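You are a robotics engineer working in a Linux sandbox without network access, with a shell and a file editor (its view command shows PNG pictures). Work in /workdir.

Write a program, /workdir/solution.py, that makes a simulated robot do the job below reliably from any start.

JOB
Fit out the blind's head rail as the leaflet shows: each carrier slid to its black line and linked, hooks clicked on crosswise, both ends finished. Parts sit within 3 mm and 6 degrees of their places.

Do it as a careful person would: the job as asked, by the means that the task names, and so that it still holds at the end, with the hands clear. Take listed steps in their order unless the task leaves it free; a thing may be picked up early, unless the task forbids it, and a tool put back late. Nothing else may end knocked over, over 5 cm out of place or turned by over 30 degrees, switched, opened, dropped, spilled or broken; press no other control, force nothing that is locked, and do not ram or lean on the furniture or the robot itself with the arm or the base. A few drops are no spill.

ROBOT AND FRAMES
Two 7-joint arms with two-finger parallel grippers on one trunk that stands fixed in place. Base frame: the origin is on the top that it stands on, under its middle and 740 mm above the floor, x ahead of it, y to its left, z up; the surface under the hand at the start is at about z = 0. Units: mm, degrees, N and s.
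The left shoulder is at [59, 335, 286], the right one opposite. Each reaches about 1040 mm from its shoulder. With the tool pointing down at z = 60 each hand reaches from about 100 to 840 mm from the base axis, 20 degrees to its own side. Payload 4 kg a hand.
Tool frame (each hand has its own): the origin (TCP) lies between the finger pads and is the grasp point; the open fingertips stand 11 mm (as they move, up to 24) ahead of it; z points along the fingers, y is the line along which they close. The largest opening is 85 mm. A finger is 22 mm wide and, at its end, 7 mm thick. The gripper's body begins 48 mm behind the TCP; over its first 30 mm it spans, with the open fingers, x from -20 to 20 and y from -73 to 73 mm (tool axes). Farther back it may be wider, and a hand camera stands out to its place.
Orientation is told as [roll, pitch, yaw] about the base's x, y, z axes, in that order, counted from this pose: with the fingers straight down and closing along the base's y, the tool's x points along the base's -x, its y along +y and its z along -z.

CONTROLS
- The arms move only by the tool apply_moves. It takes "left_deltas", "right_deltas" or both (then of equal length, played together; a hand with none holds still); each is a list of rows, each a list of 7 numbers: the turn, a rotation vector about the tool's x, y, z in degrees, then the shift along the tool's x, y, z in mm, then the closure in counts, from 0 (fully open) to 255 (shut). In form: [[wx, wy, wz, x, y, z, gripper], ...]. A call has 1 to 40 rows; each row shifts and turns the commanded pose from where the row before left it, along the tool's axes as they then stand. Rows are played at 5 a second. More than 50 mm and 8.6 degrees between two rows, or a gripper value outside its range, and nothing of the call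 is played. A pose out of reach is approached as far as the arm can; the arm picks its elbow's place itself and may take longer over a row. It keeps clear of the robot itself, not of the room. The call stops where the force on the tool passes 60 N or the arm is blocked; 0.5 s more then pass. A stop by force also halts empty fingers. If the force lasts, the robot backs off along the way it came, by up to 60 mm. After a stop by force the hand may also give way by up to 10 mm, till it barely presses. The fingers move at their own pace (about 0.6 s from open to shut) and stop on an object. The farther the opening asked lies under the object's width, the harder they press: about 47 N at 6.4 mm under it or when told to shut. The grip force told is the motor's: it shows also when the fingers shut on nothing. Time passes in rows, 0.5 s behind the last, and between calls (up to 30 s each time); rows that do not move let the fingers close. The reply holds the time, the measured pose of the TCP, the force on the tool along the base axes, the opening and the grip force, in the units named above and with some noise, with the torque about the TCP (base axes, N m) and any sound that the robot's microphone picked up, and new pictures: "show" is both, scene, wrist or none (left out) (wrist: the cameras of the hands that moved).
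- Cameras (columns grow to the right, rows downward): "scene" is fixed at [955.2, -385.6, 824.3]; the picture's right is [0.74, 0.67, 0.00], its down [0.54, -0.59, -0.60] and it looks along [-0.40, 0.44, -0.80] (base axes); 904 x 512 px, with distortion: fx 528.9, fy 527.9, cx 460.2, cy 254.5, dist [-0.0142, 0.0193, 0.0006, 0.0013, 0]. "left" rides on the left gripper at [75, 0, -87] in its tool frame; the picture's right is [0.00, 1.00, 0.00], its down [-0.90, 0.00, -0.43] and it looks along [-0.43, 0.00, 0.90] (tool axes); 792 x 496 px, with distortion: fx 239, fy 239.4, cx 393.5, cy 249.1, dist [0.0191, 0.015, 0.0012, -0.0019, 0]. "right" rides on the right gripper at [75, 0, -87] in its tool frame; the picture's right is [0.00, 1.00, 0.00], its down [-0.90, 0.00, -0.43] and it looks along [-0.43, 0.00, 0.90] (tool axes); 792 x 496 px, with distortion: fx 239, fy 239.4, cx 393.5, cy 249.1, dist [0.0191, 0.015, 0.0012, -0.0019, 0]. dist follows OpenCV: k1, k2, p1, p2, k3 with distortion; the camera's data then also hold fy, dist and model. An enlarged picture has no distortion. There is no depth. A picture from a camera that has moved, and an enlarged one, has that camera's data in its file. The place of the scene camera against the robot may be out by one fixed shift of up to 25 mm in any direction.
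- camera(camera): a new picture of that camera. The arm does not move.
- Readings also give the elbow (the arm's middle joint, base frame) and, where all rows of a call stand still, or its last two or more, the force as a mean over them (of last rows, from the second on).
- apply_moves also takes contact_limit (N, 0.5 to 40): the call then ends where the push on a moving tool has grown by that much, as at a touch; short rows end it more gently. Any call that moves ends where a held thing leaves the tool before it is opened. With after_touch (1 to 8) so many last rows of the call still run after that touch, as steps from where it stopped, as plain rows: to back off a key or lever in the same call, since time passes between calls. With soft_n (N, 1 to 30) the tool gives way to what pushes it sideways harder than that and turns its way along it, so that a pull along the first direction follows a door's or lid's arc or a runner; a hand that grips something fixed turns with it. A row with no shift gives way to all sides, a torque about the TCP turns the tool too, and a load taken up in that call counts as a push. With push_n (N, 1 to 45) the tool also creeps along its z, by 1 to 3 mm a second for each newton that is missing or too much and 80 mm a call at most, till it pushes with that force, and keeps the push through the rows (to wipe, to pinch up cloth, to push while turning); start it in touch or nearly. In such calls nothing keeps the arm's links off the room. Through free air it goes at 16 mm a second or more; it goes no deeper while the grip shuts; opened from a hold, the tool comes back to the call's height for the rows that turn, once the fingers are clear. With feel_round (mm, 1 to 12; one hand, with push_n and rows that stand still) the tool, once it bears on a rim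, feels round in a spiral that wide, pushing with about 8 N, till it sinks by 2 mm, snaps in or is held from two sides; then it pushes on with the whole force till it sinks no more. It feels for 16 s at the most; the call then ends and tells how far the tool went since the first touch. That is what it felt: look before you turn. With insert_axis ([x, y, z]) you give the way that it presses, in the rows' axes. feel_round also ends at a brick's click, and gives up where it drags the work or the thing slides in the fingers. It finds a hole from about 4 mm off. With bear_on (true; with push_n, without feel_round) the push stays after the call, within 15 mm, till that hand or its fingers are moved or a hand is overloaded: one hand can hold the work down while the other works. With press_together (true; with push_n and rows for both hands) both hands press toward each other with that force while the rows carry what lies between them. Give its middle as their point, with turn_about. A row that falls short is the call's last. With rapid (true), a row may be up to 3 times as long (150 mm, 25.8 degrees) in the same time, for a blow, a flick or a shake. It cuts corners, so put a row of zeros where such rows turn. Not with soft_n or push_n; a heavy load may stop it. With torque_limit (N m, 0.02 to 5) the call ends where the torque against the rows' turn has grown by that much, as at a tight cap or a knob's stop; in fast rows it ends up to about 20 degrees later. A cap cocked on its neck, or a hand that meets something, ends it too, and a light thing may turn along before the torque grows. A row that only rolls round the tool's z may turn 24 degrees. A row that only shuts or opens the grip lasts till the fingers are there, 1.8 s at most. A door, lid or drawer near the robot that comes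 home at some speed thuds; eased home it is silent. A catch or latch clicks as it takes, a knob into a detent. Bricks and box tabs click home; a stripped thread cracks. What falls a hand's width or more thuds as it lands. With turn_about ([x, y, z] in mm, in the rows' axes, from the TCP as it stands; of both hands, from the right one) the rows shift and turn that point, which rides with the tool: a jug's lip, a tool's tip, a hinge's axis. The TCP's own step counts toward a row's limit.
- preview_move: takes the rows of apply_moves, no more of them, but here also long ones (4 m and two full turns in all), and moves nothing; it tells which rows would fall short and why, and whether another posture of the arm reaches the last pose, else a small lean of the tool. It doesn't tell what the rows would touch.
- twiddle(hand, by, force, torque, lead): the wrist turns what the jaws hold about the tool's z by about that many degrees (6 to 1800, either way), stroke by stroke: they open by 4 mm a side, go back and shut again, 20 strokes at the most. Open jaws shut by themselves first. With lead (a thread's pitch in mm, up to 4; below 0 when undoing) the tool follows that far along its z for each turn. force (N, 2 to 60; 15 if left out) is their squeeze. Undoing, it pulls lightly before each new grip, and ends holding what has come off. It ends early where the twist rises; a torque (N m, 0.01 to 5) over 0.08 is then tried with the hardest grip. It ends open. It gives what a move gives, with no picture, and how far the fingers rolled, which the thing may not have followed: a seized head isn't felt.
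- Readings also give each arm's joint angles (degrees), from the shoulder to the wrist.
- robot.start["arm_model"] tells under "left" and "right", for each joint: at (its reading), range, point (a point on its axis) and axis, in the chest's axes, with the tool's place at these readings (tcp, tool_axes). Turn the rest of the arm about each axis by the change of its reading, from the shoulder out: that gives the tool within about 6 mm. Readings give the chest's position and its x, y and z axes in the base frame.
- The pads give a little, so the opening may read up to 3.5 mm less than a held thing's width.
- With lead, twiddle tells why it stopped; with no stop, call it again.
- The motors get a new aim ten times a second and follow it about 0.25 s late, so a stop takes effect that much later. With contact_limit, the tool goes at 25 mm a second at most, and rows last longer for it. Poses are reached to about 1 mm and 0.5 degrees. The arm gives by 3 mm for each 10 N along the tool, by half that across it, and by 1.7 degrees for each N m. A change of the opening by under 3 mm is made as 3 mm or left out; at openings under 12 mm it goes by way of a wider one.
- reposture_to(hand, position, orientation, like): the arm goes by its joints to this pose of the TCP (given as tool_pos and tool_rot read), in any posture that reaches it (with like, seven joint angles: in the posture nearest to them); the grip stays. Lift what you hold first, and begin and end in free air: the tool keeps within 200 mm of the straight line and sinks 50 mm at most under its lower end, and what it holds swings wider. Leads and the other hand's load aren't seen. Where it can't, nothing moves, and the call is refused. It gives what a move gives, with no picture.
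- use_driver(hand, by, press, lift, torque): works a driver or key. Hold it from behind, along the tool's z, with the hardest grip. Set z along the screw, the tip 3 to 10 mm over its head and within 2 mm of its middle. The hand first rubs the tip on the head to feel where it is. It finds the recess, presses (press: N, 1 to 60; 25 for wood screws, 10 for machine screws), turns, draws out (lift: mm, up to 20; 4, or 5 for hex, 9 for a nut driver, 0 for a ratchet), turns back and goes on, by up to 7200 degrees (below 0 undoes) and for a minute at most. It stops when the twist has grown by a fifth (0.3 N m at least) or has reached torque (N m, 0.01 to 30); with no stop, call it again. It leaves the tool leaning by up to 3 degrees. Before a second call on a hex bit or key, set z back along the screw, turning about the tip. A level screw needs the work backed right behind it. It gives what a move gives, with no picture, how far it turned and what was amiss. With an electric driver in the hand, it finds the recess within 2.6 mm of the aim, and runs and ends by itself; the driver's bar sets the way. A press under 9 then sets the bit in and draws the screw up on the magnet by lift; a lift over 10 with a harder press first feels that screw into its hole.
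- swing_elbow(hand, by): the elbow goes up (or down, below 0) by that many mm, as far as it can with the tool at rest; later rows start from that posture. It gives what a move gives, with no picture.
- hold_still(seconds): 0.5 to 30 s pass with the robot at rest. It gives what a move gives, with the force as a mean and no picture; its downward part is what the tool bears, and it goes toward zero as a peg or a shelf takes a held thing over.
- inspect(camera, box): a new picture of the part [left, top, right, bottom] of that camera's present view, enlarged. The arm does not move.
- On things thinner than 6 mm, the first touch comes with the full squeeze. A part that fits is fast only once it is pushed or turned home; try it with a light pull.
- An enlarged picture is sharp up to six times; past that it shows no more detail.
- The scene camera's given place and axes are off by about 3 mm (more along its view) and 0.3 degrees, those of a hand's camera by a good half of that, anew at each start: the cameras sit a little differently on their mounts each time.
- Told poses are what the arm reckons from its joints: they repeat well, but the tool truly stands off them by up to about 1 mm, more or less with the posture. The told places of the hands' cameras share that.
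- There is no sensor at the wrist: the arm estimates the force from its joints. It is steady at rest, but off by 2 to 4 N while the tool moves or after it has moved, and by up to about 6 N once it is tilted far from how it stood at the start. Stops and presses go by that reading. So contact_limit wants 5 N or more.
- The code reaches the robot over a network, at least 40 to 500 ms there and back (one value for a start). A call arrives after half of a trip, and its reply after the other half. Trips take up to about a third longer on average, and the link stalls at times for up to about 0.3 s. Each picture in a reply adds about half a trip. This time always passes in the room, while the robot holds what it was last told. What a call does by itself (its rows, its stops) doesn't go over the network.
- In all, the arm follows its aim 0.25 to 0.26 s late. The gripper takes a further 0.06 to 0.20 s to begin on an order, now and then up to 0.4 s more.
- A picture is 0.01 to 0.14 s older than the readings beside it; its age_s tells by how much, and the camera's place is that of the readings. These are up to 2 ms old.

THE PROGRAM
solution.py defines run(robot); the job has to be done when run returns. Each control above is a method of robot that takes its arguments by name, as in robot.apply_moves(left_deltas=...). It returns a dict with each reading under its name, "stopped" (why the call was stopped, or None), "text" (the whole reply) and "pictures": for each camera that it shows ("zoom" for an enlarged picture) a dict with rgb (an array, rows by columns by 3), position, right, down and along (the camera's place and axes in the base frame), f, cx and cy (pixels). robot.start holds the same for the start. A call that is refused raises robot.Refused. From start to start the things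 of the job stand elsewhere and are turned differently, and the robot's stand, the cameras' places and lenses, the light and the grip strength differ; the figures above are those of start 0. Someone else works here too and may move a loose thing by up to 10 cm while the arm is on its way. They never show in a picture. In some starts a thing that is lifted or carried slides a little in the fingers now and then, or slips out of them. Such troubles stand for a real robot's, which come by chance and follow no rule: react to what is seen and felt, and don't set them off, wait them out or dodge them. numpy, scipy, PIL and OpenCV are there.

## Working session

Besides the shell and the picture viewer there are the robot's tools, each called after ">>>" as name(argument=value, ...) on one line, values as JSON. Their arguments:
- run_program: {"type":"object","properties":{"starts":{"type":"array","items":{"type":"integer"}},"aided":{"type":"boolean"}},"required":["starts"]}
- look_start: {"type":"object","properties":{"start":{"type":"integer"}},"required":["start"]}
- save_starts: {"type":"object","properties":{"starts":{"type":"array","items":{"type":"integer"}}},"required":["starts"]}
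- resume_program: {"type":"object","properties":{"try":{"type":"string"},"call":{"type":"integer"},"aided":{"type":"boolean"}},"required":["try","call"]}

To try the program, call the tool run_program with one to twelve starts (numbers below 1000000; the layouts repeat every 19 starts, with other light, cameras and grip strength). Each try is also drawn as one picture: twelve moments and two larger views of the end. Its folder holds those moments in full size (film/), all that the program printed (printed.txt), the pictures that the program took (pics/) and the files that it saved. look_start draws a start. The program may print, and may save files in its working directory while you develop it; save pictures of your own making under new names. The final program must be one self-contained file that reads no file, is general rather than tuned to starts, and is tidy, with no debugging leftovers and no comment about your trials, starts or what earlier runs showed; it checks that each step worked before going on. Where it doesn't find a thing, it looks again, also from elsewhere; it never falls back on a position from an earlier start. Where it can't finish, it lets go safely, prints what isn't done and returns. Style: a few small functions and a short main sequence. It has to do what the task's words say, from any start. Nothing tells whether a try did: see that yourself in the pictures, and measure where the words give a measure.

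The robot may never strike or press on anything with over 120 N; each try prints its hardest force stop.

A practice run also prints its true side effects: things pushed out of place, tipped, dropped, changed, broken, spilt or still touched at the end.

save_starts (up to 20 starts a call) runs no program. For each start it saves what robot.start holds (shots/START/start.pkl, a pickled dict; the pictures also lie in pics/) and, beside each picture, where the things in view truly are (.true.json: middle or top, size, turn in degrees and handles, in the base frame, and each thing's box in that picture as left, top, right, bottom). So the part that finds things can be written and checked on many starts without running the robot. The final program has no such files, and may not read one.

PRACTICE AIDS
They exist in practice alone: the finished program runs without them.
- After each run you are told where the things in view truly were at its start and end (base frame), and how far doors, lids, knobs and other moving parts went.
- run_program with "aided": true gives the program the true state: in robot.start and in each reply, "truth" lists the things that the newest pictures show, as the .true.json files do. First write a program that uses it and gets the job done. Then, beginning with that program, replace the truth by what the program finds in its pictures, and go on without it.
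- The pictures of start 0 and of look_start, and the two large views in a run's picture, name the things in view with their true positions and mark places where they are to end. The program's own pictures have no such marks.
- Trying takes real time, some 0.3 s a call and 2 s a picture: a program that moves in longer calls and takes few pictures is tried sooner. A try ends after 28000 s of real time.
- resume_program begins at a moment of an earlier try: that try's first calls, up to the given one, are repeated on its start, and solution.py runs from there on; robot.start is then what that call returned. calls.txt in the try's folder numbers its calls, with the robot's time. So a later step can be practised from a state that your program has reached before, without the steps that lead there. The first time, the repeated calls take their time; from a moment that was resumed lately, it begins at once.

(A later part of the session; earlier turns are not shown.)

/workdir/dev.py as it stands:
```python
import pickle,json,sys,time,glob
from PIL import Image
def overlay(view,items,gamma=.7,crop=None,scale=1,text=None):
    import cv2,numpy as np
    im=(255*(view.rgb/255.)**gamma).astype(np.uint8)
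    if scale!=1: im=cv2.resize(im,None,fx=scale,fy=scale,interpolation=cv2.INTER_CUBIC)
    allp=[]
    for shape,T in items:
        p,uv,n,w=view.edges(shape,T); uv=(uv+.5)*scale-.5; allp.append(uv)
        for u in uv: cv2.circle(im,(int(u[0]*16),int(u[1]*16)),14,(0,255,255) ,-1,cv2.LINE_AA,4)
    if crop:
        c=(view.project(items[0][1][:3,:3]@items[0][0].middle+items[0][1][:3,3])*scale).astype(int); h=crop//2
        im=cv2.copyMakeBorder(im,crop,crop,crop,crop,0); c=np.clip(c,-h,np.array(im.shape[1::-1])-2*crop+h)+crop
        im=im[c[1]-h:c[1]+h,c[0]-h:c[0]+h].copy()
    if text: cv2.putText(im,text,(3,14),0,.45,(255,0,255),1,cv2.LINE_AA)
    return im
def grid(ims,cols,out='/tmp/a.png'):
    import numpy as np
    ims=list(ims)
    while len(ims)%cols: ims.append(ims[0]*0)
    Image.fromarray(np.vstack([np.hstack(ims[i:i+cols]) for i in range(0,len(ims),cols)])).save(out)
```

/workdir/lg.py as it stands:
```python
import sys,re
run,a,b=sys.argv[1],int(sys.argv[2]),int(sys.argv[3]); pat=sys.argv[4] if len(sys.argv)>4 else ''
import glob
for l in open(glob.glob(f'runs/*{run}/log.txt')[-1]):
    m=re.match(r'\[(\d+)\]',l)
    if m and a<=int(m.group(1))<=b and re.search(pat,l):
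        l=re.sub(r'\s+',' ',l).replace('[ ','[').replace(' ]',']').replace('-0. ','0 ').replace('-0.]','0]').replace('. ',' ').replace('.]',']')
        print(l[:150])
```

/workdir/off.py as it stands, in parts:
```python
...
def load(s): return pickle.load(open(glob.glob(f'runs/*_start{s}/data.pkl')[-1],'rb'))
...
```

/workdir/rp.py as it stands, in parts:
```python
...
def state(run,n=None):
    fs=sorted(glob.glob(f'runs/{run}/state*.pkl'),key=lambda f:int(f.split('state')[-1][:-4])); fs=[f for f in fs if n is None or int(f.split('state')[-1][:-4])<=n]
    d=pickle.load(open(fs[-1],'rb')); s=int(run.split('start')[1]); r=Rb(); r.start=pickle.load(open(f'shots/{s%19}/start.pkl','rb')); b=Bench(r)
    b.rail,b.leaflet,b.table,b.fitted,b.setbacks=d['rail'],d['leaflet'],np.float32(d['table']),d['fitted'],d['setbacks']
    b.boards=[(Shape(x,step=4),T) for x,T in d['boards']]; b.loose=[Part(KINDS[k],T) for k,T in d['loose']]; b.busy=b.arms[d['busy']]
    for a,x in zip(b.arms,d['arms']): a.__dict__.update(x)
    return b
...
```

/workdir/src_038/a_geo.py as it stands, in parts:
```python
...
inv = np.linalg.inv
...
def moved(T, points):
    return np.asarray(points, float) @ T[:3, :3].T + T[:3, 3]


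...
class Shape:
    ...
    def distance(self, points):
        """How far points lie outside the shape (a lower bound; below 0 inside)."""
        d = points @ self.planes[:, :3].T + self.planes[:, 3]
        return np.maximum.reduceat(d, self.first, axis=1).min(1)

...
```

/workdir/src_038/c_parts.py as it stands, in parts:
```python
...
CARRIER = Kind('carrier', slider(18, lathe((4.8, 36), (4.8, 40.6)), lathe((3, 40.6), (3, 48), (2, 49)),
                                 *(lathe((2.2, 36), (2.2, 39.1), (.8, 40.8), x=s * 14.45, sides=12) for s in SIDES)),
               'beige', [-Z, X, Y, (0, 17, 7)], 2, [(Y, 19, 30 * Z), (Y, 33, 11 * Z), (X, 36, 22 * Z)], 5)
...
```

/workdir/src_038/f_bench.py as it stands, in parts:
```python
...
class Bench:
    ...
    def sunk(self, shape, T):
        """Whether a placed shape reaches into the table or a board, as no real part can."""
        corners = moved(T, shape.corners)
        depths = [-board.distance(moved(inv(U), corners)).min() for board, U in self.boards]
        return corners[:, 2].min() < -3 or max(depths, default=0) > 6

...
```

>>> run_program(starts=[211,212,213,214,215,216,217,218])

```text
start 211: the program ran to its end; ended at 1685 s after 963 calls; force stops 0; side effects: none; picture: runs/041_start211/film.png
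truly, at the start (base frame, mm): blind head rail middle [437.0, 0.0, 22.0], turned 88.0 degrees; slat carrier middle [660.0, 105.0, 33.0], turned -135.0 degrees; slat carrier middle [572.0, 186.0, 33.0], turned 178.0 degrees; slat carrier middle [469.0, 309.0, 28.0], turned 24.0 degrees; slat carrier middle [612.0, 335.0, 33.0], turned -157.0 degrees; slat carrier middle [598.0, 93.0, 33.0], turned 79.0 degrees; red end stop middle [632.0, 229.0, 26.0], turned -155.0 degrees; grey end plug middle [678.0, 360.0, 16.0], turned 177.0 degrees; blue spacer link middle [579.0, -295.0, 15.0], turned 92.0 degrees; blue spacer link middle [615.0, -190.0, 15.0], turned 180.0 degrees; blue spacer link middle [516.0, -284.0, 15.0], turned -119.0 degrees; blue spacer link middle [647.0, -136.0, 15.0], turned -76.0 degrees; black slat hook middle [441.0, -303.0, 8.0], turned -144.0 degrees; black slat hook middle [528.0, -216.0, 25.0], turned 90.0 degrees; black slat hook middle [591.0, -144.0, 16.0], turned -82.0 degrees; black slat hook middle [524.0, -112.0, 16.0], turned -5.0 degrees
truly, at the end (base frame, mm): blind head rail middle [437.0, -5.0, 22.0], turned 89.0 degrees; slat carrier middle [435.0, -83.0, 28.0], turned 88.0 degrees; slat carrier middle [433.0, -164.0, 28.0], turned 89.0 degrees; slat carrier middle [438.0, 78.0, 28.0], turned -91.0 degrees; slat carrier middle [441.0, 160.0, 28.0], turned 89.0 degrees; slat carrier middle [437.0, -2.0, 28.0], turned 89.0 degrees; red end stop middle [441.0, 191.0, 21.0], turned 89.0 degrees; grey end plug middle [441.0, 210.0, 16.0], turned 89.0 degrees; blue spacer link middle [438.0, 38.0, 46.0], turned 89.0 degrees; blue spacer link middle [436.0, -43.0, 46.0], turned -92.0 degrees; blue spacer link middle [439.0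, 118.0, 46.0], turned -92.0 degrees; blue spacer link middle [435.0, -123.0, 46.0], turned -91.0 degrees; black slat hook middle [435.0, -83.0, 60.0], turned 89.0 degrees; black slat hook middle [433.0, -164.0, 60.0], turned 89.0 degrees; black slat hook middle [437.0, -2.0, 60.0], turned -91.0 degrees; black slat hook middle [438.0, 78.0, 60.0], turned 88.0 degrees
Part 5 (carrier): no carrier was found.
The head rail is fitted out.

start 212: the program ran to its end; ended at 2843 s after 1520 calls; force stops 0; side effects: rail eye on the floor; picture: runs/041_start212/film.png
truly, at the start (base frame, mm): blind head rail middle [370.0, 80.0, 22.0], turned 90.0 degrees; slat carrier middle [486.0, 428.0, 30.0], turned -150.0 degrees; slat carrier middle [402.0, 347.0, 25.0], turned -135.0 degrees; slat carrier middle [419.0, 186.0, 25.0], turned 84.0 degrees; slat carrier middle [493.0, 326.0, 33.0], turned -85.0 degrees; slat carrier middle [604.0, 162.0, 33.0], turned 169.0 degrees; red end stop middle [644.0, 248.0, 7.0], turned -162.0 degrees; grey end plug middle [625.0, 436.0, 12.0], turned 41.0 degrees; blue spacer link middle [331.0, -183.0, 7.0], turned 60.0 degrees; blue spacer link middle [546.0, -158.0, 15.0], turned -163.0 degrees; blue spacer link middle [565.0, -80.0, 15.0], turned 180.0 degrees; blue spacer link middle [579.0, -16.0, 15.0], turned 121.0 degrees; black slat hook middle [419.0, -192.0, 8.0], turned -89.0 degrees; black slat hook middle [418.0, -239.0, 8.0], turned 150.0 degrees; black slat hook middle [562.0, -250.0, 15.0], turned -67.0 degrees; black slat hook middle [515.0, 13.0, 16.0], turned -154.0 degrees
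truly, at the end (base frame, mm): blind head rail middle [370.0, 79.0, 22.0], turned 90.0 degrees; slat carrier middle [371.0, 81.0, 28.0], turned 90.0 degrees; slat carrier middle [370.0, -1.0, 28.0], turned 90.0 degrees; slat carrier middle [371.0, 242.0, 28.0], turned 90.0 degrees; slat carrier middle [370.0, 161.0, 28.0], turned -90.0 degrees; slat carrier middle [370.0, -81.0, 28.0], turned 90.0 degrees; red end stop middle [370.0, 275.0, 21.0], turned 90.0 degrees; grey end plug middle [371.0, 294.0, 16.0], turned 90.0 degrees; blue spacer link middle [370.0, -41.0, 46.0], turned 91.0 degrees; blue spacer link middle [370.0, 39.0, 46.0], turned -91.0 degrees; blue spacer link middle [371.0, 121.0, 46.0], turned -91.0 degrees; blue spacer link middle [370.0, 202.0, 46.0], turned 88.0 degrees; black slat hook middle [370.0, 161.0, 60.0], turned -90.0 degrees; black slat hook middle [371.0, 242.0, 60.0], turned 90.0 degrees; black slat hook middle [370.0, -81.0, 60.0], turned -90.0 degrees; black slat hook middle [371.0, 81.0, 60.0], turned -90.0 degrees
Part 6 (end stop): the right hand lost its part.
Part 7 (end plug): the left hand lost its part.
Part 7 (end plug): the right hand lost its part.
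Part 7 (end plug): a place is out of reach.
Part 7 (end plug): the left arm was stopped in row 21 (left hand): the held thing left the tool; the commanded pose is now the measured one.
Part 7 (end plug): the left hand lost its part.
Part 13 (hook): the hook did not come between the fingers.
Part 16 (hook): the right hand lost its part.
Part 16 (hook): the right hand met something.
Part 17 (wand eye): no wand eye was found.
Part 17 (wand eye): no wand eye was found.
Part 17 (wand eye): no wand eye was found.
Part 17 (wand eye): no wand eye was found.
Part 17 (wand eye): no wand eye was found.
Part 17 (wand eye): no wand eye was found.
Part 17 (wand eye): no wand eye was found.
Part 17 (wand eye): no wand eye was found.
Part 17 (wand eye): no wand eye was found.
Not done or not sure: wand eye (part 17)

start 213: the program ran to its end; ended at 2206 s after 1071 calls; force stops 0; side effects: none; picture: runs/041_start213/film.png
truly, at the start (base frame, mm): blind head rail middle [366.0, 34.0, 22.0], turned 88.0 degrees; slat carrier middle [501.0, 133.0, 33.0], turned 112.0 degrees; slat carrier middle [524.0, 313.0, 33.0], turned -122.0 degrees; slat carrier middle [332.0, 344.0, 25.0], turned -14.0 degrees; slat carrier middle [449.0, 247.0, 33.0], turned -88.0 degrees; slat carrier middle [612.0, 103.0, 33.0], turned -130.0 degrees; red end stop middle [639.0, 284.0, 7.0], turned -105.0 degrees; grey end plug middle [572.0, 265.0, 24.0], turned 90.0 degrees; blue spacer link middle [528.0, -272.0, 15.0], turned 25.0 degrees; blue spacer link middle [528.0, -199.0, 15.0], turned -174.0 degrees; blue spacer link middle [570.0, -146.0, 15.0], turned -144.0 degrees; blue spacer link middle [585.0, -17.0, 15.0], turned -12.0 degrees; black slat hook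 middle [418.0, -216.0, 8.0], turned -147.0 degrees; black slat hook middle [413.0, -276.0, 10.0], turned -162.0 degrees; black slat hook middle [478.0, -160.0, 25.0], turned 90.0 degrees; black slat hook middle [513.0, 19.0, 8.0], turned -52.0 degrees
truly, at the end (base frame, mm): blind head rail middle [367.0, 27.0, 22.0], turned 88.0 degrees; slat carrier middle [364.0, -51.0, 28.0], turned 88.0 degrees; slat carrier middle [367.0, 30.0, 28.0], turned 88.0 degrees; slat carrier middle [373.0, 192.0, 28.0], turned 88.0 degrees; slat carrier middle [370.0, 110.0, 28.0], turned -92.0 degrees; slat carrier middle [362.0, -133.0, 28.0], turned 88.0 degrees; red end stop middle [373.0, 223.0, 21.0], turned -92.0 degrees; grey end plug middle [373.0, 242.0, 16.0], turned 88.0 degrees; blue spacer link middle [368.0, 69.0, 46.0], turned 88.0 degrees; blue spacer link middle [371.0, 152.0, 46.0], turned 88.0 degrees; blue spacer link middle [366.0, -11.0, 46.0], turned 88.0 degrees; blue spacer link middle [364.0, -93.0, 46.0], turned -92.0 degrees; black slat hook middle [367.0, 30.0, 60.0], turned 88.0 degrees; black slat hook middle [364.0, -51.0, 60.0], turned -92.0 degrees; black slat hook middle [362.0, -133.0, 60.0], turned 88.0 degrees; black slat hook middle [370.0, 110.0, 60.0], turned 88.0 degrees
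Part 11 (link): the right hand lost its part.
Part 16 (hook): the left hand lost its part.
The head rail is fitted out.

start 214: the program ran to its end; ended at 2433 s after 1085 calls; force stops 0; side effects: none; picture: runs/041_start214/film.png
truly, at the start (base frame, mm): blind head rail middle [370.0, -20.0, 22.0], turned 90.0 degrees; slat carrier middle [635.0, 275.0, 28.0], turned 81.0 degrees; slat carrier middle [508.0, 188.0, 33.0], turned -78.0 degrees; slat carrier middle [452.0, 227.0, 33.0], turned 23.0 degrees; slat carrier middle [482.0, 310.0, 33.0], turned -136.0 degrees; slat carrier middle [576.0, 13.0, 30.0], turned 68.0 degrees; red end stop middle [638.0, 77.0, 7.0], turned -170.0 degrees; grey end plug middle [572.0, 215.0, 24.0], turned 90.0 degrees; blue spacer link middle [555.0, -302.0, 15.0], turned 95.0 degrees; blue spacer link middle [361.0, -319.0, 7.0], turned -175.0 degrees; blue spacer link middle [562.0, -191.0, 15.0], turned -115.0 degrees; blue spacer link middle [565.0, -110.0, 15.0], turned -148.0 degrees; black slat hook middle [498.0, -338.0, 25.0], turned 91.0 degrees; black slat hook middle [508.0, -236.0, 16.0], turned -6.0 degrees; black slat hook middle [410.0, -223.0, 9.0], turned 98.0 degrees; black slat hook middle [442.0, -188.0, 8.0], turned -17.0 degrees
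truly, at the end (base frame, mm): blind head rail middle [369.0, -22.0, 22.0], turned 90.0 degrees; slat carrier middle [368.0, 141.0, 28.0], turned -90.0 degrees; slat carrier middle [369.0, -20.0, 28.0], turned 90.0 degrees; slat carrier middle [369.0, -101.0, 28.0], turned -89.0 degrees; slat carrier middle [368.0, 61.0, 28.0], turned 90.0 degrees; slat carrier middle [370.0, -182.0, 28.0], turned -90.0 degrees; red end stop middle [368.0, 174.0, 21.0], turned -90.0 degrees; grey end plug middle [367.0, 193.0, 16.0], turned 90.0 degrees; blue spacer link middle [370.0, -61.0, 46.0], turned -91.0 degrees; blue spacer link middle [368.0, 102.0, 46.0], turned -91.0 degrees; blue spacer link middle [369.0, 20.0, 46.0], turned -90.0 degrees; blue spacer link middle [370.0, -142.0, 46.0], turned -89.0 degrees; black slat hook middle [370.0, -182.0, 60.0], turned 90.0 degrees; black slat hook middle [369.0, -20.0, 60.0], turned 90.0 degrees; black slat hook middle [368.0, 141.0, 60.0], turned -90.0 degrees; black slat hook middle [368.0, 61.0, 60.0], turned -90.0 degrees
Part 6 (end stop): the right hand lost its part.
Part 13 (hook): the right hand lost its part.
The head rail is fitted out.

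start 215: the program ran to its end; ended at 1760 s after 924 calls; force stops 0; side effects: none; picture: runs/041_start215/film.png
truly, at the start (base frame, mm): blind head rail middle [364.0, 121.0, 22.0], turned 90.0 degrees; slat carrier middle [509.0, 114.0, 30.0], turned -171.0 degrees; slat carrier middle [498.0, 204.0, 33.0], turned -143.0 degrees; slat carrier middle [427.0, 335.0, 29.0], turned -62.0 degrees; slat carrier middle [493.0, 364.0, 33.0], turned -174.0 degrees; slat carrier middle [627.0, 189.0, 30.0], turned -154.0 degrees; red end stop middle [611.0, 368.0, 26.0], turned -168.0 degrees; grey end plug middle [572.0, 292.0, 24.0], turned -4.0 degrees; blue spacer link middle [348.0, -229.0, 7.0], turned -16.0 degrees; blue spacer link middle [527.0, -176.0, 15.0], turned -93.0 degrees; blue spacer link middle [569.0, -134.0, 15.0], turned 58.0 degrees; blue spacer link middle [611.0, -231.0, 15.0], turned 6.0 degrees; black slat hook middle [459.0, -233.0, 16.0], turned 89.0 degrees; black slat hook middle [481.0, -166.0, 25.0], turned 87.0 degrees; black slat hook middle [477.0, -96.0, 16.0], turned 10.0 degrees; black slat hook middle [459.0, -10.0, 13.0], turned -61.0 degrees
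truly, at the end (base frame, mm): blind head rail middle [365.0, 114.0, 22.0], turned 90.0 degrees; slat carrier middle [365.0, 279.0, 28.0], turned 90.0 degrees; slat carrier middle [366.0, -45.0, 28.0], turned 90.0 degrees; slat carrier middle [365.0, 117.0, 28.0], turned -90.0 degrees; slat carrier middle [366.0, 35.0, 28.0], turned 90.0 degrees; slat carrier middle [365.0, 198.0, 28.0], turned 90.0 degrees; red end stop middle [364.0, 310.0, 21.0], turned 90.0 degrees; grey end plug middle [364.0, 329.0, 16.0], turned 90.0 degrees; blue spacer link middle [365.0, 157.0, 46.0], turned 90.0 degrees; blue spacer link middle [366.0, 76.0, 46.0], turned -89.0 degrees; blue spacer link middle [366.0, -6.0, 46.0], turned 90.0 degrees; blue spacer link middle [365.0, 238.0, 46.0], turned 90.0 degrees; black slat hook middle [365.0, 117.0, 60.0], turned -90.0 degrees; black slat hook middle [366.0, -45.0, 60.0], turned 90.0 degrees; black slat hook middle [365.0, 279.0, 60.0], turned -89.0 degrees; black slat hook middle [365.0, 198.0, 60.0], turned -90.0 degrees
The head rail is fitted out.

start 216: the program ran to its end; ended at 2282 s after 1211 calls; force stops 0; side effects: none; picture: runs/041_start216/film.png
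truly, at the start (base frame, mm): blind head rail middle [316.0, 24.0, 22.0], turned -134.0 degrees; slat carrier middle [567.0, 48.0, 33.0], turned -110.0 degrees; slat carrier middle [721.0, 209.0, 33.0], turned 150.0 degrees; slat carrier middle [580.0, 222.0, 25.0], turned 73.0 degrees; slat carrier middle [546.0, 168.0, 25.0], turned 114.0 degrees; slat carrier middle [577.0, -70.0, 29.0], turned -175.0 degrees; red end stop middle [634.0, 28.0, 26.0], turned -137.0 degrees; grey end plug middle [765.0, 97.0, 21.0], turned -81.0 degrees; blue spacer link middle [342.0, -216.0, 15.0], turned -26.0 degrees; blue spacer link middle [286.0, -287.0, 15.0], turned 113.0 degrees; blue spacer link middle [407.0, -185.0, 15.0], turned 135.0 degrees; blue spacer link middle [343.0, -332.0, 12.0], turned -153.0 degrees; black slat hook middle [245.0, -223.0, 25.0], turned 45.0 degrees; black slat hook middle [226.0, -169.0, 9.0], turned 28.0 degrees; black slat hook middle [258.0, -139.0, 12.0], turned 150.0 degrees; black slat hook middle [370.0, -124.0, 16.0], turned 147.0 degrees
truly, at the end (base frame, mm): blind head rail middle [318.0, 25.0, 22.0], turned -133.0 degrees; slat carrier middle [427.0, 141.0, 28.0], turned 47.0 degrees; slat carrier middle [205.0, -95.0, 28.0], turned -134.0 degrees; slat carrier middle [261.0, -36.0, 28.0], turned 47.0 degrees; slat carrier middle [372.0, 83.0, 28.0], turned -134.0 degrees; slat carrier middle [316.0, 23.0, 28.0], turned -133.0 degrees; red end stop middle [183.0, -118.0, 21.0], turned -133.0 degrees; grey end plug middle [170.0, -131.0, 16.0], turned -133.0 degrees; blue spacer link middle [289.0, -6.0, 46.0], turned -132.0 degrees; blue spacer link middle [233.0, -66.0, 46.0], turned 47.0 degrees; blue spacer link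 middle [343.0, 53.0, 46.0], turned 47.0 degrees; blue spacer link middle [399.0, 112.0, 46.0], turned -133.0 degrees; black slat hook middle [427.0, 141.0, 60.0], turned 47.0 degrees; black slat hook middle [205.0, -95.0, 60.0], turned 46.0 degrees; black slat hook middle [372.0, 83.0, 60.0], turned -133.0 degrees; black slat hook middle [261.0, -36.0, 60.0], turned 46.0 degrees
Part 1 (carrier): the carrier is not where it was.
Part 4 (carrier): the carrier did not come between the fingers.
The head rail is fitted out.

start 217: the program ran to its end; ended at 3000 s after 1439 calls; force stops 0; side effects: none; picture: runs/041_start217/film.png
truly, at the start (base frame, mm): blind head rail middle [420.0, 130.0, 22.0], turned 90.0 degrees; slat carrier middle [633.0, 285.0, 33.0], turned 5.0 degrees; slat carrier middle [477.0, 340.0, 25.0], turned 88.0 degrees; slat carrier middle [453.0, 404.0, 25.0], turned -86.0 degrees; slat carrier middle [522.0, 238.0, 33.0], turned -11.0 degrees; slat carrier middle [664.0, 358.0, 33.0], turned 146.0 degrees; red end stop middle [680.0, 468.0, 22.0], turned 105.0 degrees; grey end plug middle [624.0, 491.0, 12.0], turned 116.0 degrees; blue spacer link middle [446.0, -188.0, 7.0], turned -39.0 degrees; blue spacer link middle [592.0, -84.0, 15.0], turned -164.0 degrees; blue spacer link middle [611.0, -4.0, 15.0], turned 151.0 degrees; blue spacer link middle [615.0, 75.0, 15.0], turned -154.0 degrees; black slat hook middle [589.0, -191.0, 16.0], turned 35.0 degrees; black slat hook middle [406.0, -137.0, 8.0], turned -99.0 degrees; black slat hook middle [532.0, -131.0, 16.0], turned 58.0 degrees; black slat hook middle [498.0, -5.0, 16.0], turned 150.0 degrees
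truly, at the end (base frame, mm): blind head rail middle [421.0, 127.0, 22.0], turned 90.0 degrees; slat carrier middle [421.0, 48.0, 28.0], turned -90.0 degrees; slat carrier middle [422.0, 291.0, 28.0], turned -90.0 degrees; slat carrier middle [421.0, -33.0, 28.0], turned 90.0 degrees; slat carrier middle [422.0, 210.0, 28.0], turned -91.0 degrees; slat carrier middle [421.0, 129.0, 28.0], turned 90.0 degrees; red end stop middle [421.0, 323.0, 21.0], turned -90.0 degrees; grey end plug middle [421.0, 342.0, 16.0], turned 90.0 degrees; blue spacer link middle [422.0, 252.0, 46.0], turned -90.0 degrees; blue spacer link middle [421.0, 7.0, 46.0], turned -91.0 degrees; blue spacer link middle [421.0, 89.0, 46.0], turned -90.0 degrees; blue spacer link middle [421.0, 171.0, 46.0], turned -91.0 degrees; black slat hook middle [422.0, 210.0, 60.0], turned -90.0 degrees; black slat hook middle [421.0, 129.0, 60.0], turned -90.0 degrees; black slat hook middle [422.0, 291.0, 60.0], turned -90.0 degrees; black slat hook middle [421.0, -33.0, 60.0], turned 90.0 degrees
Part 5 (carrier): the carrier is not where it was.
Part 5 (carrier): the carrier is not where it was.
Part 5 (carrier): the carrier is not where it was.
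Part 5 (carrier): the carrier is not where it was.
Part 5 (carrier): the carrier did not come between the fingers.
Part 5 (carrier): the carrier is not where it was.
Part 5 (carrier): the carrier is not where it was.
Part 5 (carrier): the carrier is not where it was.
Part 11 (link): the link does not go onto its pin.
Part 16 (hook): the right hand lost its part.
Part 16 (hook): the right hand lost its part.
Part 17 (wand eye): the left hand lost its part.
The head rail is fitted out.

start 218: the program ran to its end; ended at 1903 s after 1041 calls; force stops 0; side effects: none; picture: runs/041_start218/film.png
truly, at the start (base frame, mm): blind head rail middle [365.0, -83.0, 22.0], turned -91.0 degrees; slat carrier middle [434.0, 34.0, 30.0], turned -42.0 degrees; slat carrier middle [509.0, 257.0, 33.0], turned -97.0 degrees; slat carrier middle [488.0, 160.0, 33.0], turned 90.0 degrees; slat carrier middle [425.0, 228.0, 29.0], turned 47.0 degrees; slat carrier middle [585.0, 3.0, 33.0], turned 1.0 degrees; red end stop middle [641.0, 107.0, 7.0], turned 18.0 degrees; grey end plug middle [613.0, 198.0, 24.0], turned -157.0 degrees; blue spacer link middle [423.0, -315.0, 7.0], turned -71.0 degrees; blue spacer link middle [538.0, -230.0, 15.0], turned 122.0 degrees; blue spacer link middle [557.0, -349.0, 15.0], turned 51.0 degrees; blue spacer link middle [606.0, -193.0, 15.0], turned -54.0 degrees; black slat hook middle [436.0, -383.0, 12.0], turned 8.0 degrees; black slat hook middle [484.0, -357.0, 16.0], turned 79.0 degrees; black slat hook middle [478.0, -260.0, 25.0], turned 90.0 degrees; black slat hook middle [516.0, -62.0, 8.0], turned 36.0 degrees
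truly, at the end (base frame, mm): blind head rail middle [367.0, -81.0, 22.0], turned -91.0 degrees; slat carrier middle [368.0, -2.0, 28.0], turned -91.0 degrees; slat carrier middle [365.0, -245.0, 28.0], turned 89.0 degrees; slat carrier middle [367.0, -83.0, 28.0], turned 89.0 degrees; slat carrier middle [365.0, -164.0, 28.0], turned 89.0 degrees; slat carrier middle [370.0, 79.0, 28.0], turned 89.0 degrees; red end stop middle [364.0, -277.0, 21.0], turned -91.0 degrees; grey end plug middle [364.0, -296.0, 16.0], turned -91.0 degrees; blue spacer link middle [365.0, -205.0, 46.0], turned 90.0 degrees; blue spacer link middle [366.0, -123.0, 46.0], turned -90.0 degrees; blue spacer link middle [368.0, -43.0, 46.0], turned 89.0 degrees; blue spacer link middle [370.0, 38.0, 46.0], turned 89.0 degrees; black slat hook middle [368.0, -2.0, 60.0], turned -91.0 degrees; black slat hook middle [367.0, -83.0, 60.0], turned -91.0 degrees; black slat hook middle [370.0, 79.0, 60.0], turned 89.0 degrees; black slat hook middle [365.0, -245.0, 60.0], turned -91.0 degrees
The head rail is fitted out.
```

```bash
cd /workdir && grep -E "TROUBLE|stock|PUT_ON|PUT_IN|HALT" runs/041_start212/log.txt | sed -E "s/\('(ca|li)', [-0-9]+, [-0-9]+, [-0-9]+\),? ?//g" | cut -c1-230 | head -60
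```

```text
[32] stock [ 370.4 -135.4] [('st', 645, 248, 7), ('ey', 655, 309, 7), ('pl', 626, 433, 15), ('ho', 562, -250, 14), ('ho', 418, -193, 8), ('ho', 444, 21, 12), ('ho', 515, 13, 14), ('ho', 417, -238, 8)]
[32] PUT_IN 0
[104] PUT_IN 1
[153] PUT_IN 2
[198] PUT_IN 3
[239] PUT_IN 4
[280] PUT_IN 5
[318] HALT apply_moves stopped in row 1 (right hand): the held thing left the tool; the commanded pose is now the measured one
[319] TROUBLE put_in the right hand lost its part
[349] stock [ 370.5 -136.2] [('st', 505, 220, 14), ('ey', 655, 308, 21), ('pl', 625, 437, 13), ('ho', 418, -192, 8), ('ho', 561, -250, 12), ('ho', 443, 21, 12), ('ho', 515, 12, 15), ('ho', 418, -238, 9)]
[349] PUT_IN 5
[434] PUT_IN 6
[468] HALT apply_moves stopped in row 2 (left hand): the held thing left the tool; the commanded pose is now the measured one
[470] TROUBLE put_in the left hand lost its part
[496] stock [ 369.8 -136.4] [('ey', 655, 310, 8), ('pl', 530, 192, 18), ('ho', 561, -250, 13), ('ho', 418, -193, 8), ('ho', 515, 13, 15), ('ho', 417, -238, 8), ('ho', 443, 21, 12)]
[496] PUT_IN 6
[509] HALT apply_moves stopped in row 14 (right hand): the held thing left the tool; the commanded pose is now the measured one
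[510] TROUBLE put_in the right hand lost its part
[538] stock [ 369.9 -136.2] [('pl', 96, -328, 21), ('ho', 561, -250, 13), ('ho', 418, -192, 8), ('ho', 418, -238, 8), ('ho', 514, 13, 14), ('ho', 444, 22, 12)]
[538] PUT_IN 6
[538] TROUBLE put_in a place is out of reach
[566] stock [ 370.3 -136.3] [('pl', 654, 376, 12), ('ho', 562, -250, 14), ('ho', 418, -193, 8), ('ho', 443, 21, 12), ('ho', 514, 12, 15), ('ho', 417, -238, 11)]
[566] PUT_IN 6
[599] HALT apply_moves stopped in row 21 (left hand): the held thing left the tool; the commanded pose is now the measured one
[599] TROUBLE put_in the left arm was stopped in row 21 (left hand): the held thing left the tool; the commanded pose is now the measured one
[601] TROUBLE make_safe the left hand lost its part
[627] stock [ 369.9 -136.5] [('pl', 420, -44, 12), ('ho', 561, -250, 13), ('ho', 418, -193, 8), ('ho', 525, 0, 15), ('ho', 444, 22, 12), ('ho', 417, -237, 10)]
[627] PUT_IN 6
[735] PUT_ON 7
[758] PUT_ON 8
[783] PUT_ON 9
[806] PUT_ON 10
[829] PUT_ON 11
[871] PUT_ON 12
[913] HALT apply_moves stopped in row 1 (right hand): the held thing left the tool; the commanded pose is now the measured one
[915] TROUBLE put_on the hook did not come between the fingers
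[943] stock [ 370.2 -137.1] [('ho', 418, -192, 8), ('ho', 531, -121, 14), ('ho', 538, -10, 15), ('ho', 418, -239, 11)]
[943] PUT_ON 12
[991] PUT_ON 13
[1067] PUT_ON 14
[1127] PUT_ON 15
[1158] HALT apply_moves stopped in row 24 (right hand): the held thing left the tool; the commanded pose is now the measured one
[1159] TROUBLE put_on the right hand lost its part
[1187] stock [ 370.5 -137. ] [('ho', 381, -178, 10)]
[1187] PUT_ON 15
[1218] TROUBLE put_on the right hand met something
[1246] stock [ 369.7 -136.9] [('ho', 516, -42, 16)]
[1246] PUT_ON 15
[1294] PUT_ON 16
[1294] TROUBLE put_on no wand eye was found
[1322] stock [ 370.3 -136.8] []
[1322] PUT_ON 16
[1322] TROUBLE put_on no wand eye was found
[1350] stock [ 370.  -136.7] []
[1350] PUT_ON 16
[1350] TROUBLE put_on no wand eye was found
[1378] stock [ 369.6 -136.6] []
[1378] PUT_ON 16
[1378] TROUBLE put_on no wand eye was found
[1406] stock [ 370.2 -136.8] []
```

```bash
cd /workdir && grep -E "TROUBLE|stock|PUT_IN|HALT|seen" runs/041_start217/log.txt | sed -E "s/\('(ho|li|ey)', [-0-9]+, [-0-9]+, [-0-9]+\),? ?//g" | cut -c1-190 | head -50
```

```text
[32] stock [419.5 -84.5] [('ca', 664, 355, 39), ('ca', 453, 403, 24), ('ca', 632, 284, 31), ('ca', 476, 340, 25), ('ca', 521, 238, 30), ('st', 679, 468, 21), ('pl', 624, 488, 13), ]
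[32] PUT_IN 0
[40]     seen carrier 0.71 [453.  403.7  24.5] was [453.1 403.8  24.5] tilt 0 low -0.0
[85] PUT_IN 1
[91]     seen carrier 0.7 [632.6 284.9  31.1] was [632.1 284.9  31.3] tilt 0 low 6.6
[132] PUT_IN 2
[138]     seen carrier 0.72 [664.1 358.   31.8] was [664.  355.1  39.9] tilt 0 low 7.3
[177] PUT_IN 3
[183]     seen carrier 0.69 [521.9 238.   32. ] was [521.7 238.4  30.2] tilt 0 low 7.5
[218] PUT_IN 4
[224]     seen carrier 0.35 [460.1 339.6  20.9] was [476.4 340.   25.6] tilt 90 low 4.4
[224] TROUBLE put_in the carrier is not where it was
[250] stock [419.9 -84.7] [('ca', 476, 340, 25), ('st', 680, 468, 21), ('pl', 623, 492, 12), ]
[250] PUT_IN 4
[258]     seen carrier 0.32 [474.5 339.7  26.3] was [476.3 340.2  25.7] tilt 90 low 9.8
[258] TROUBLE put_in the carrier is not where it was
[284] stock [419.6 -84.8] [('ca', 476, 339, 24), ('st', 680, 469, 21), ('pl', 624, 487, 15), ]
[284] PUT_IN 4
[292]     seen carrier 0.39 [460.3 340.7  21.3] was [476.7 339.4  24.9] tilt 90 low 4.8
[292] TROUBLE put_in the carrier is not where it was
[318] stock [420.3 -84.9] [('ca', 476, 339, 25), ('st', 680, 469, 21), ('pl', 624, 484, 18), ]
[318] PUT_IN 4
[326]     seen carrier 0.41 [489.2 338.2  19.8] was [476.7 339.3  25.2] tilt 103 low 5.1
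[326] TROUBLE put_in the carrier is not where it was
[352] stock [419.5 -84.8] [('ca', 475, 339, 25), ('st', 680, 468, 21), ('pl', 624, 489, 12), ]
[352] PUT_IN 4
[360]     seen carrier 0.44 [482.3 338.7  33.3] was [475.8 340.   26. ] tilt 159 low 9.7
[368] TROUBLE put_in the carrier did not come between the fingers
[394] stock [419.3 -85. ] [('ca', 478, 341, 24), ('st', 684, 468, 21), ('pl', 624, 488, 12), ]
[394] PUT_IN 4
[402]     seen carrier 0.4 [489.9 341.4  17.5] was [479.  341.4  24.5] tilt 103 low 3.0
[402] TROUBLE put_in the carrier is not where it was
[428] stock [419.6 -84.8] [('ca', 478, 341, 24), ('st', 684, 469, 21), ('pl', 623, 488, 13), ]
[428] PUT_IN 4
[436]     seen carrier 0.41 [468.2 342.1  18.4] was [478.6 341.1  24.5] tilt 108 low 4.7
[436] TROUBLE put_in the carrier is not where it was
[462] stock [419.5 -85.1] [('ca', 478, 341, 24), ('st', 682, 474, 17), ('pl', 623, 491, 12), ]
[462] PUT_IN 4
[470]     seen carrier 0.37 [489.9 341.3  17.9] was [478.7 341.7  24.5] tilt 104 low 3.2
[470] TROUBLE put_in the carrier is not where it was
[496] stock [419.6 -84.8] [('ca', 478, 341, 24), ('st', 683, 474, 18), ('pl', 623, 491, 12), ]
[496] PUT_IN 4
[504]     seen carrier 0.7 [478.5 341.5  24.5] was [478.3 341.6  24.5] tilt 0 low 0.0
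[540] PUT_IN 5
[546]     seen end stop 0.77 [684.1 468.   21.8] was [683.2 474.2  18. ] tilt 18 low 0.0
[564]     seen end stop 0.77 [510.1 560.2  18. ] was [510. 560.  18.] tilt 0 low -0.0
[591] PUT_IN 6
[597]     seen end plug 0.64 [623.8 490.6  12. ] was [623.4 491.6  12. ] tilt 90 low 0.0
[615]     seen end plug 0.62 [529.9 559.2  12. ] was [530. 560.  12.] tilt 90 low 0.0
[633]     seen end plug 0.58 [530.  560.1  16. ] was [530. 560.  16.] tilt 0 low -0.0
```

```bash
cd /workdir && python3 lg.py 041_start212 434 470 | grep -v -E "lines|fit rail" | cut -c1-150; echo ...; python3 lg.py 041_start212 496 510 | cut -c1-150; echo ...; python3 lg.py 041_start212 566 601 | grep -v -E "lines|fit rail" | cut -c1-150
```

```text
[434] l [375.4 303.9 114] e [-0.1 0.4 -0.3] 0.3 F [0.3 0.4 0.6] w 0.0 p [402 50 86] 
[434] PUT_IN 6 
[434] plan end plug [625.4 437.1 13.3] left cost 11.3 w 42 tilt 5 -> [530 203.9 20] 0 crowd 0.0 2.5s 
[435] l [595.8 381.4 118.3] e [0.4 -0.7 0] 0.2 F [0.3 2.1 2] w 0.0 p [558 56 5] 
[436] l [595.7 381.4 118.4] e [0.3 -0.7 0.1] 0.2 F [0.4 2.1 2.1] w 0.0 p [557 56 5] 
[438] l [596 492.5 167.3] e [0.6 0.4 -0.4] 0.2 F [0.5 -0.7 3.2] w 0.0 p [592 66 16] 
[439] l [595.9 491.7 118] e [0.5 -0.4 -0.3] 0.2 F [0.6 0.2 1.9] w 0.0 p [577 59 16] 
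[440] seen end plug 0.59 [625.3 436 13.4] was [625.4 437.1 13.3] tilt 86 low 0.0 
[440] plan end plug [625.3 436 13.4] left cost 14.5 w 42 tilt 4 -> [530 203.9 20] 0 crowd 0.0 1.3s 
[441] fingers 51.0 51.7 [0.6 0.3 1.9] 
[442] l [621.5 431.3 167.6] e [0 -0.7 -0.1] 0.1 F [1.1 1.5 4.1] w 51.7 p [584 62 -34] 
[443] l [621.5 432.2 112.2] e [0 0.2 0.2] 0.2 F [0.3 -0.3 2.2] w 51.7 p [569 54 -34] 
[444] l [621.3 432 57.4] e [-0.2 0 0] 0.2 F [1.1 0.1 3.2] w 51.7 p [558 47 -35] 
[445] l [622.7 433.4 26.8] e [-0.3 -0.4 -0.7] 0.2 F [-0.1 0.6 3] w 51.7 p [556 43 -35] 
[446] fingers 0 42.0 [-0.1 0.6 3.1] 
[447] l [530.3 217.7 143.9] e [0.3 -0.1 -0.1] 0.3 F [0.3 1.9 2.4] w 42.0 p [515 55 -104] 
[448] l [530.5 217.7 144.3] e [0.5 -0.1 0.3] 0.2 F [0.5 1.8 2.4] w 42.0 p [515 54 -104] 
[449] l [530.4 217.4 56] e [0.4 -0.4 -0.3] 0.2 F [0.8 0.8 3.3] w 42.0 p [493 42 -104] 
[450] l [530.6 217.6 40.8] e [0.6 -0.2 6.9] 0.2 F [0.8 0.6 2.8] w 42.0 p [491 40 -104] STOP the force on the tool changed by as much as 
[451] l [530.9 217.7 40.7] e [0.9 -0.1 6.8] 0.2 F [1.1 0.7 2.6] w 42.0 p [491 40 -104] STOP the force on the tool changed by as much as 
[452] fingers 51.0 50.8 [1.2 0.7 2.1] 
[453] l [531.2 217.7 70.4] e [0.2 -0.1 -0.3] 0.1 F [1.3 1.2 2.4] w 50.8 p [496 44 -104] 
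[453] plan end plug [530 220 20] left cost 10.5 w 42 tilt 45 -> [530 220 7.8] 45 crowd 0.0 2.0s 
[454] l [500.4 164.7 125.3] e [0.4 -0.3 0.3] 0.4 F [1.9 1.5 1.5] w 50.8 p [496 50 -22] 
[455] l [500.3 164.6 125.2] e [0.3 -0.4 0.2] 0.4 F [2.1 1.5 1.5] w 50.8 p [496 50 -22] 
[457] l [500.1 274.8 124.7] e [0.1 -0.2 -0.3] 0.2 F [0.9 -1.5 3.5] w 50.8 p [470 47 -8] 
[458] l [500.2 274.4 124.6] e [0.2 -0.6 -0.4] 0.2 F [0.9 -1.3 3.6] w 50.8 p [470 47 -8] 
[459] seen end plug 0.72 [531.1 219.1 19.9] was [530 220 20] tilt 90 low 7.9 
[459] plan end plug [531.1 219.1 19.9] left cost 10.5 w 42 tilt 45 -> [530 220 7.8] 45 crowd 0.0 1.9s 
[460] fingers 51.0 50.8 [0.9 -1.3 3.7] 
[461] l [531.2 247.6 334.6] e [-0.1 -0.7 -0.4] 0.2 F [-0.4 -0.1 2.8] w 50.8 p [558 87 115] 
[462] l [531.5 248.1 111.7] e [0.2 -0.2 -0.3] 0.1 F [0.9 1.2 3.1] w 50.8 p [493 64 139] 
[463] l [531.4 248.1 54] e [0.1 -0.2 0.3] 0.2 F [1.5 1.3 5] w 50.8 p [491 59 146] 
[464] l [530.4 226.9 32.6] e [-0.8 -0.2 0.1] 0.1 F [0.9 1.9 3.3] w 50.8 p [486 56 148] 
[465] fingers 0 42.0 [0.8 1.8 3.5] 
[466] l [530.8 233.7 335.6] e [0.8 1.1 0.6] 0.4 F [0 -0.1 2.8] w 42.0 p [556 86 -66] 
[467] l [530.1 233.6 144] e [0.1 1 0] 0.2 F [2 0.5 2.8] w 42.0 p [491 65 -45] 
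[468] HALT apply_moves stopped in row 2 (left hand): the held thing left the tool; the commanded pose is now the measured one 
[468] l [529.8 232.9 93.2] e [-0.2 0.3 39.3] 0.2 F [1.3 0.8 4.8] w 19.2 p [486 61 -39] STOP the held thing left the tool; the commanded 
[470] fingers 10 10.0 [1.5 -0.5 5] 
[470] TROUBLE put_in the left hand lost its part 
[470] MAKE_SAFE 
[470] SURVEY 
...
[496] UNWIND 
[496] stock [369.8 -136.4] [('li', 330, -183, 7), ('li', 579, -15, 13), ('li', 546, -157, 14), ('li', 565, -79, 14), ('ey', 655, 310, 8), ('pl', 530, 
[496] PUT_IN 6 
[496] plan end plug [530.1 192.4 18.7] right cost 10.8 w 42 tilt 45 -> [530 220 7.8] 45 crowd 0.2 1.7s 
[497] r [563.6 139 125.4] e [0.8 0.1 1.7] 0.1 F [0.8 1.3 1] w 85.2 p [709 84 -17] 
[498] r [562.9 138.8 122.6] e [0.1 -0.1 -1.1] 0.1 F [1.2 1.5 1.4] w 85.2 p [707 83 -17] 
[500] r [467.4 194.6 122.9] e [-0.1 0.7 -0.8] 0.2 F [-0.2 0.5 -0.2] w 85.2 p [685 77 -8] 
[501] r [467.6 194.4 122.7] e [0.1 0.5 -1] 0.1 F [-0.2 0.3 -0.1] w 85.2 p [685 77 -8] 
[502] seen end plug 0.69 [529.5 190.8 19.4] was [530.1 192.4 18.7] tilt 90 low 7.4 
[502] plan end plug [529.5 190.8 19.4] right cost 10.6 w 42 tilt 45 -> [530 220 7.8] 45 crowd 0.0 1.5s 
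[503] fingers 51.0 51.2 [-0.1 0.5 -0.1] 
[504] r [529.3 161.5 112.2] e [0.3 -0.1 0.2] 0.0 F [0.7 1.2 0.7] w 51.2 p [546 40 68] 
[505] r [529.2 161.7 112.2] e [0.2 0.1 0.2] 0.1 F [0.7 1.2 0.7] w 51.2 p [546 40 68] 
[506] r [529.1 162.1 52.6] e [0.1 0.5 -0.6] 0.1 F [0.2 1.1 2] w 51.2 p [544 38 58] 
[507] r [529.4 183.2 31.6] e [0 0.3 -0.4] 0.1 F [1.3 0.8 0.7] w 51.2 p [557 37 58] 
[508] fingers 0 42.0 [1.4 1 0.6] 
[509] HALT apply_moves stopped in row 14 (right hand): the held thing left the tool; the commanded pose is now the measured one 
[510] fingers 10 10.0 [0.6 0.5 0.3] 
[510] TROUBLE put_in the right hand lost its part 
[510] MAKE_SAFE 
[510] SURVEY 
...
[566] UNWIND 
[566] stock [370.3 -136.3] [('li', 330, -183, 6), ('li', 579, -16, 13), ('li', 565, -80, 14), ('li', 546, -158, 14), ('pl', 654, 376, 12), ('ho', 562,
[566] PUT_IN 6 
[566] plan end plug [654.7 376.9 12] left cost 14.3 w 42 tilt 15 -> [570 580 -0.2] 75 crowd 0.1 1.2s 
[567] r [308.5 -628.6 229.2] e [-1.5 1.4 -0.8] 0.3 F [0.8 1.5 0.4] w 85.2 p [463 61 0] 
[568] r [310.5 -630.6 229.3] e [0.5 -0.6 -0.7] 0.3 F [1 1.9 0.2] w 85.2 p [465 61 1] 
[569] l [624.9 431.9 168] e [0.2 0 0.3] 0.3 F [0.7 2.6 4.6] w 85.2 p [605 68 9] 
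[570] l [624.8 432.2 117.7] e [0.1 0.3 0.7] 0.3 F [1.8 1.7 4.8] w 85.2 p [591 61 9] 
[572] l [624.6 322 168.1] e [-0.1 0.1 0.4] 0.2 F [1.6 2 3.7] w 85.2 p [597 66 -2] 
[573] l [625.3 322.5 116.8] e [0.6 0.6 -0.2] 0.1 F [1.8 1.5 3.9] w 85.2 p [584 60 -2] 
[574] seen end plug 0.67 [653.6 379 12] was [654.7 376.9 12] tilt 90 low 0.0 
[574] plan end plug [653.6 379 12] left cost 18.1 w 31.9 tilt 0 -> [530 203.9 20] 0 crowd 0.0 0.6s 
[575] fingers 40.9 40.8 [1.8 1.4 3.9] 
[576] l [653.7 377.9 224.4] e [0.1 -1 0.9] 0.1 F [1.6 1.3 2.7] w 40.8 p [645 79 8] 
[577] l [654.4 378.3 112.4] e [0.8 -0.6 0.4] 0.1 F [1.7 1.1 4.2] w 40.8 p [612 63 8] 
[578] l [653.6 378.6 57.3] e [0 -0.3 -0.2] 0.1 F [1.6 -0.1 4.7] w 40.8 p [601 56 8] 
[579] l [654.2 380.2 27.9] e [0.6 1.3 0.4] 0.1 F [1.4 0.8 4] w 40.8 p [598 53 8] 
[580] fingers 0 32.0 [1.4 0.8 4.1] 
[581] l [529.5 220.9 192.1] e [-0.5 1 0.4] 0.1 F [3.4 1 3.2] w 32.0 p [529 61 -14] 
[582] l [530.1 221 143.6] e [0.1 1.1 -0.4] 0.2 F [0.7 1.2 3.4] w 32.0 p [512 54 -13] 
[583] l [529.9 220.4 56.9] e [-0.1 0.5 -0.6] 0.2 F [1.8 1.7 5] w 32.0 p [491 41 -13] 
[584] l [530.2 219.9 35.8] e [0.2 0 0.7] 0.1 F [1.2 1.3 9.5] w 32.0 p [488 38 -14] 
[585] fingers 41.0 40.8 [2.3 1.1 5.7] 
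[586] l [530.5 220 65.3] e [0.5 0.1 0.2] 0.1 F [2.3 1.3 3.2] w 40.8 p [493 42 -14] 
[586] plan end plug [530 220 20] left cost 13.5 w 42 tilt 45 -> [530 220 7.8] 45 crowd 0.0 0.9s 
[587] l [499.8 275.1 125] e [-0.2 0.1 0] 0.1 F [2.4 -0.3 4.2] w 40.8 p [468 47 -8] 
[588] l [500 274.8 124.8] e [0 -0.2 -0.2] 0.1 F [2.5 -0.3 4.1] w 40.8 p [469 47 -8] 
[590] l [499.7 164.7 124.7] e [-0.3 -0.3 -0.3] 0.1 F [0.6 3.3 3.3] w 40.8 p [495 50 -21] 
[591] l [499.6 165.2 124.7] e [-0.4 0.2 -0.3] 0.1 F [0.5 3.4 3.2] w 40.8 p [494 50 -21] 
[592] seen end plug 0.73 [529.9 219.7 19.9] was [530 220 20] tilt 90 low 7.9 
[592] plan end plug [529.9 219.7 19.9] left cost 13.5 w 42 tilt 45 -> [530 220 7.8] 45 crowd 0.0 1.0s 
[593] fingers 51.0 50.8 [0.5 3.4 3.3] 
[594] l [530.5 249.3 223.9] e [0.5 0.4 0.4] 0.2 F [0.7 -0.3 4] w 50.8 p [515 74 -53] 
[595] l [530.3 248.6 111.9] e [0.3 -0.3 -0.1] 0.1 F [1.2 -0.4 5] w 50.8 p [492 63 -41] 
[596] l [530 249.2 53.4] e [0 0.3 -0.3] 0.1 F [1.4 -0.6 5.2] w 50.8 p [491 59 -34] 
[597] l [529.9 228.3 32.3] e [0 0.6 -0.2] 0.1 F [0.8 0.7 4.2] w 50.8 p [486 56 -32] 
[598] fingers 0 42.0 [1 0.8 4.4] 
[599] HALT apply_moves stopped in row 21 (left hand): the held thing left the tool; the commanded pose is now the measured one 
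[599] l [530.1 230.6 334.5] e [0.1 -2 -0.5] 76.5 F [1.5 0.1 3.2] w 1.2 p [554 85 37] heard: thud STOP the held thing left the tool; the commanded 
[599] TROUBLE put_in the left arm was stopped in row 21 (left hand): the held thing left the tool; the commanded pose is now the measured one 
[599] MAKE_SAFE 
[601] fingers 10 10.0 [0.6 1.2 5] 
[601] TROUBLE make_safe the left hand lost its part 
[601] MAKE_SAFE 
[601] SURVEY 
```

```bash
cd /workdir && cat > t29.py <<'E'
from rp import *
run='041_start217'
for n in (218,250,496):
    b=state(run,n); p=[p for p in b.loose if p.kind is CARRIER][0]
    print(n,[(s.corners.max(0).round(),T[:2,3].round(),round(np.degrees(np.arctan2(T[1,0],T[0,0])),1)) for s,T in b.boards])
    c=moved(p.T,p.kind.shape.corners); print('   depth',[round(-bd.distance(moved(inv(U),c)).min(),1) for bd,U in b.boards],b.sunk(p.kind.shape,p.T))
E
python3 t29.py; ls runs/041_start217/*_224_look.jpg; python3 -c "
from dev import *
import json,glob
print([(t.get('name'),t.get('middle') or t.get('top'),t.get('size')) for t in json.load(open(glob.glob('shots/8/pics/*scene*.true.json')[0]))['things'] if 'carrier' not in t.get('name','') and 'hook' not in t['name'] and 'link' not in t['name']])"
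```

```text
218 [(array([147.,  86.,   8.]), array([581., -58.]), np.float64(90.0)), (array([144., 100.,   8.]), array([568., 322.]), np.float64(90.0))]
   depth [np.float64(-232.0), np.float64(8.0)] True
250 [(array([ 96., 146.,   8.]), array([571., 324.]), np.float64(0.0)), (array([147.,  86.,   8.]), array([581., -58.]), np.float64(90.0))]
   depth [np.float64(8.0), np.float64(-232.2)] True
496 [(array([146.,  87.,   8.]), array([585., 322.]), np.float64(89.1)), (array([147.,  86.,   8.]), array([581., -58.]), np.float64(90.0))]
   depth [np.float64(-2.4), np.float64(-233.0)] False
runs/041_start217/v085_224_look.jpg
[('blind head rail', None, [430.0, 42.0, 44.0]), ('red end stop', None, [14.0, 33.0, 36.0]), ('grey end plug', None, [24.0, 42.0, 32.0])]
```

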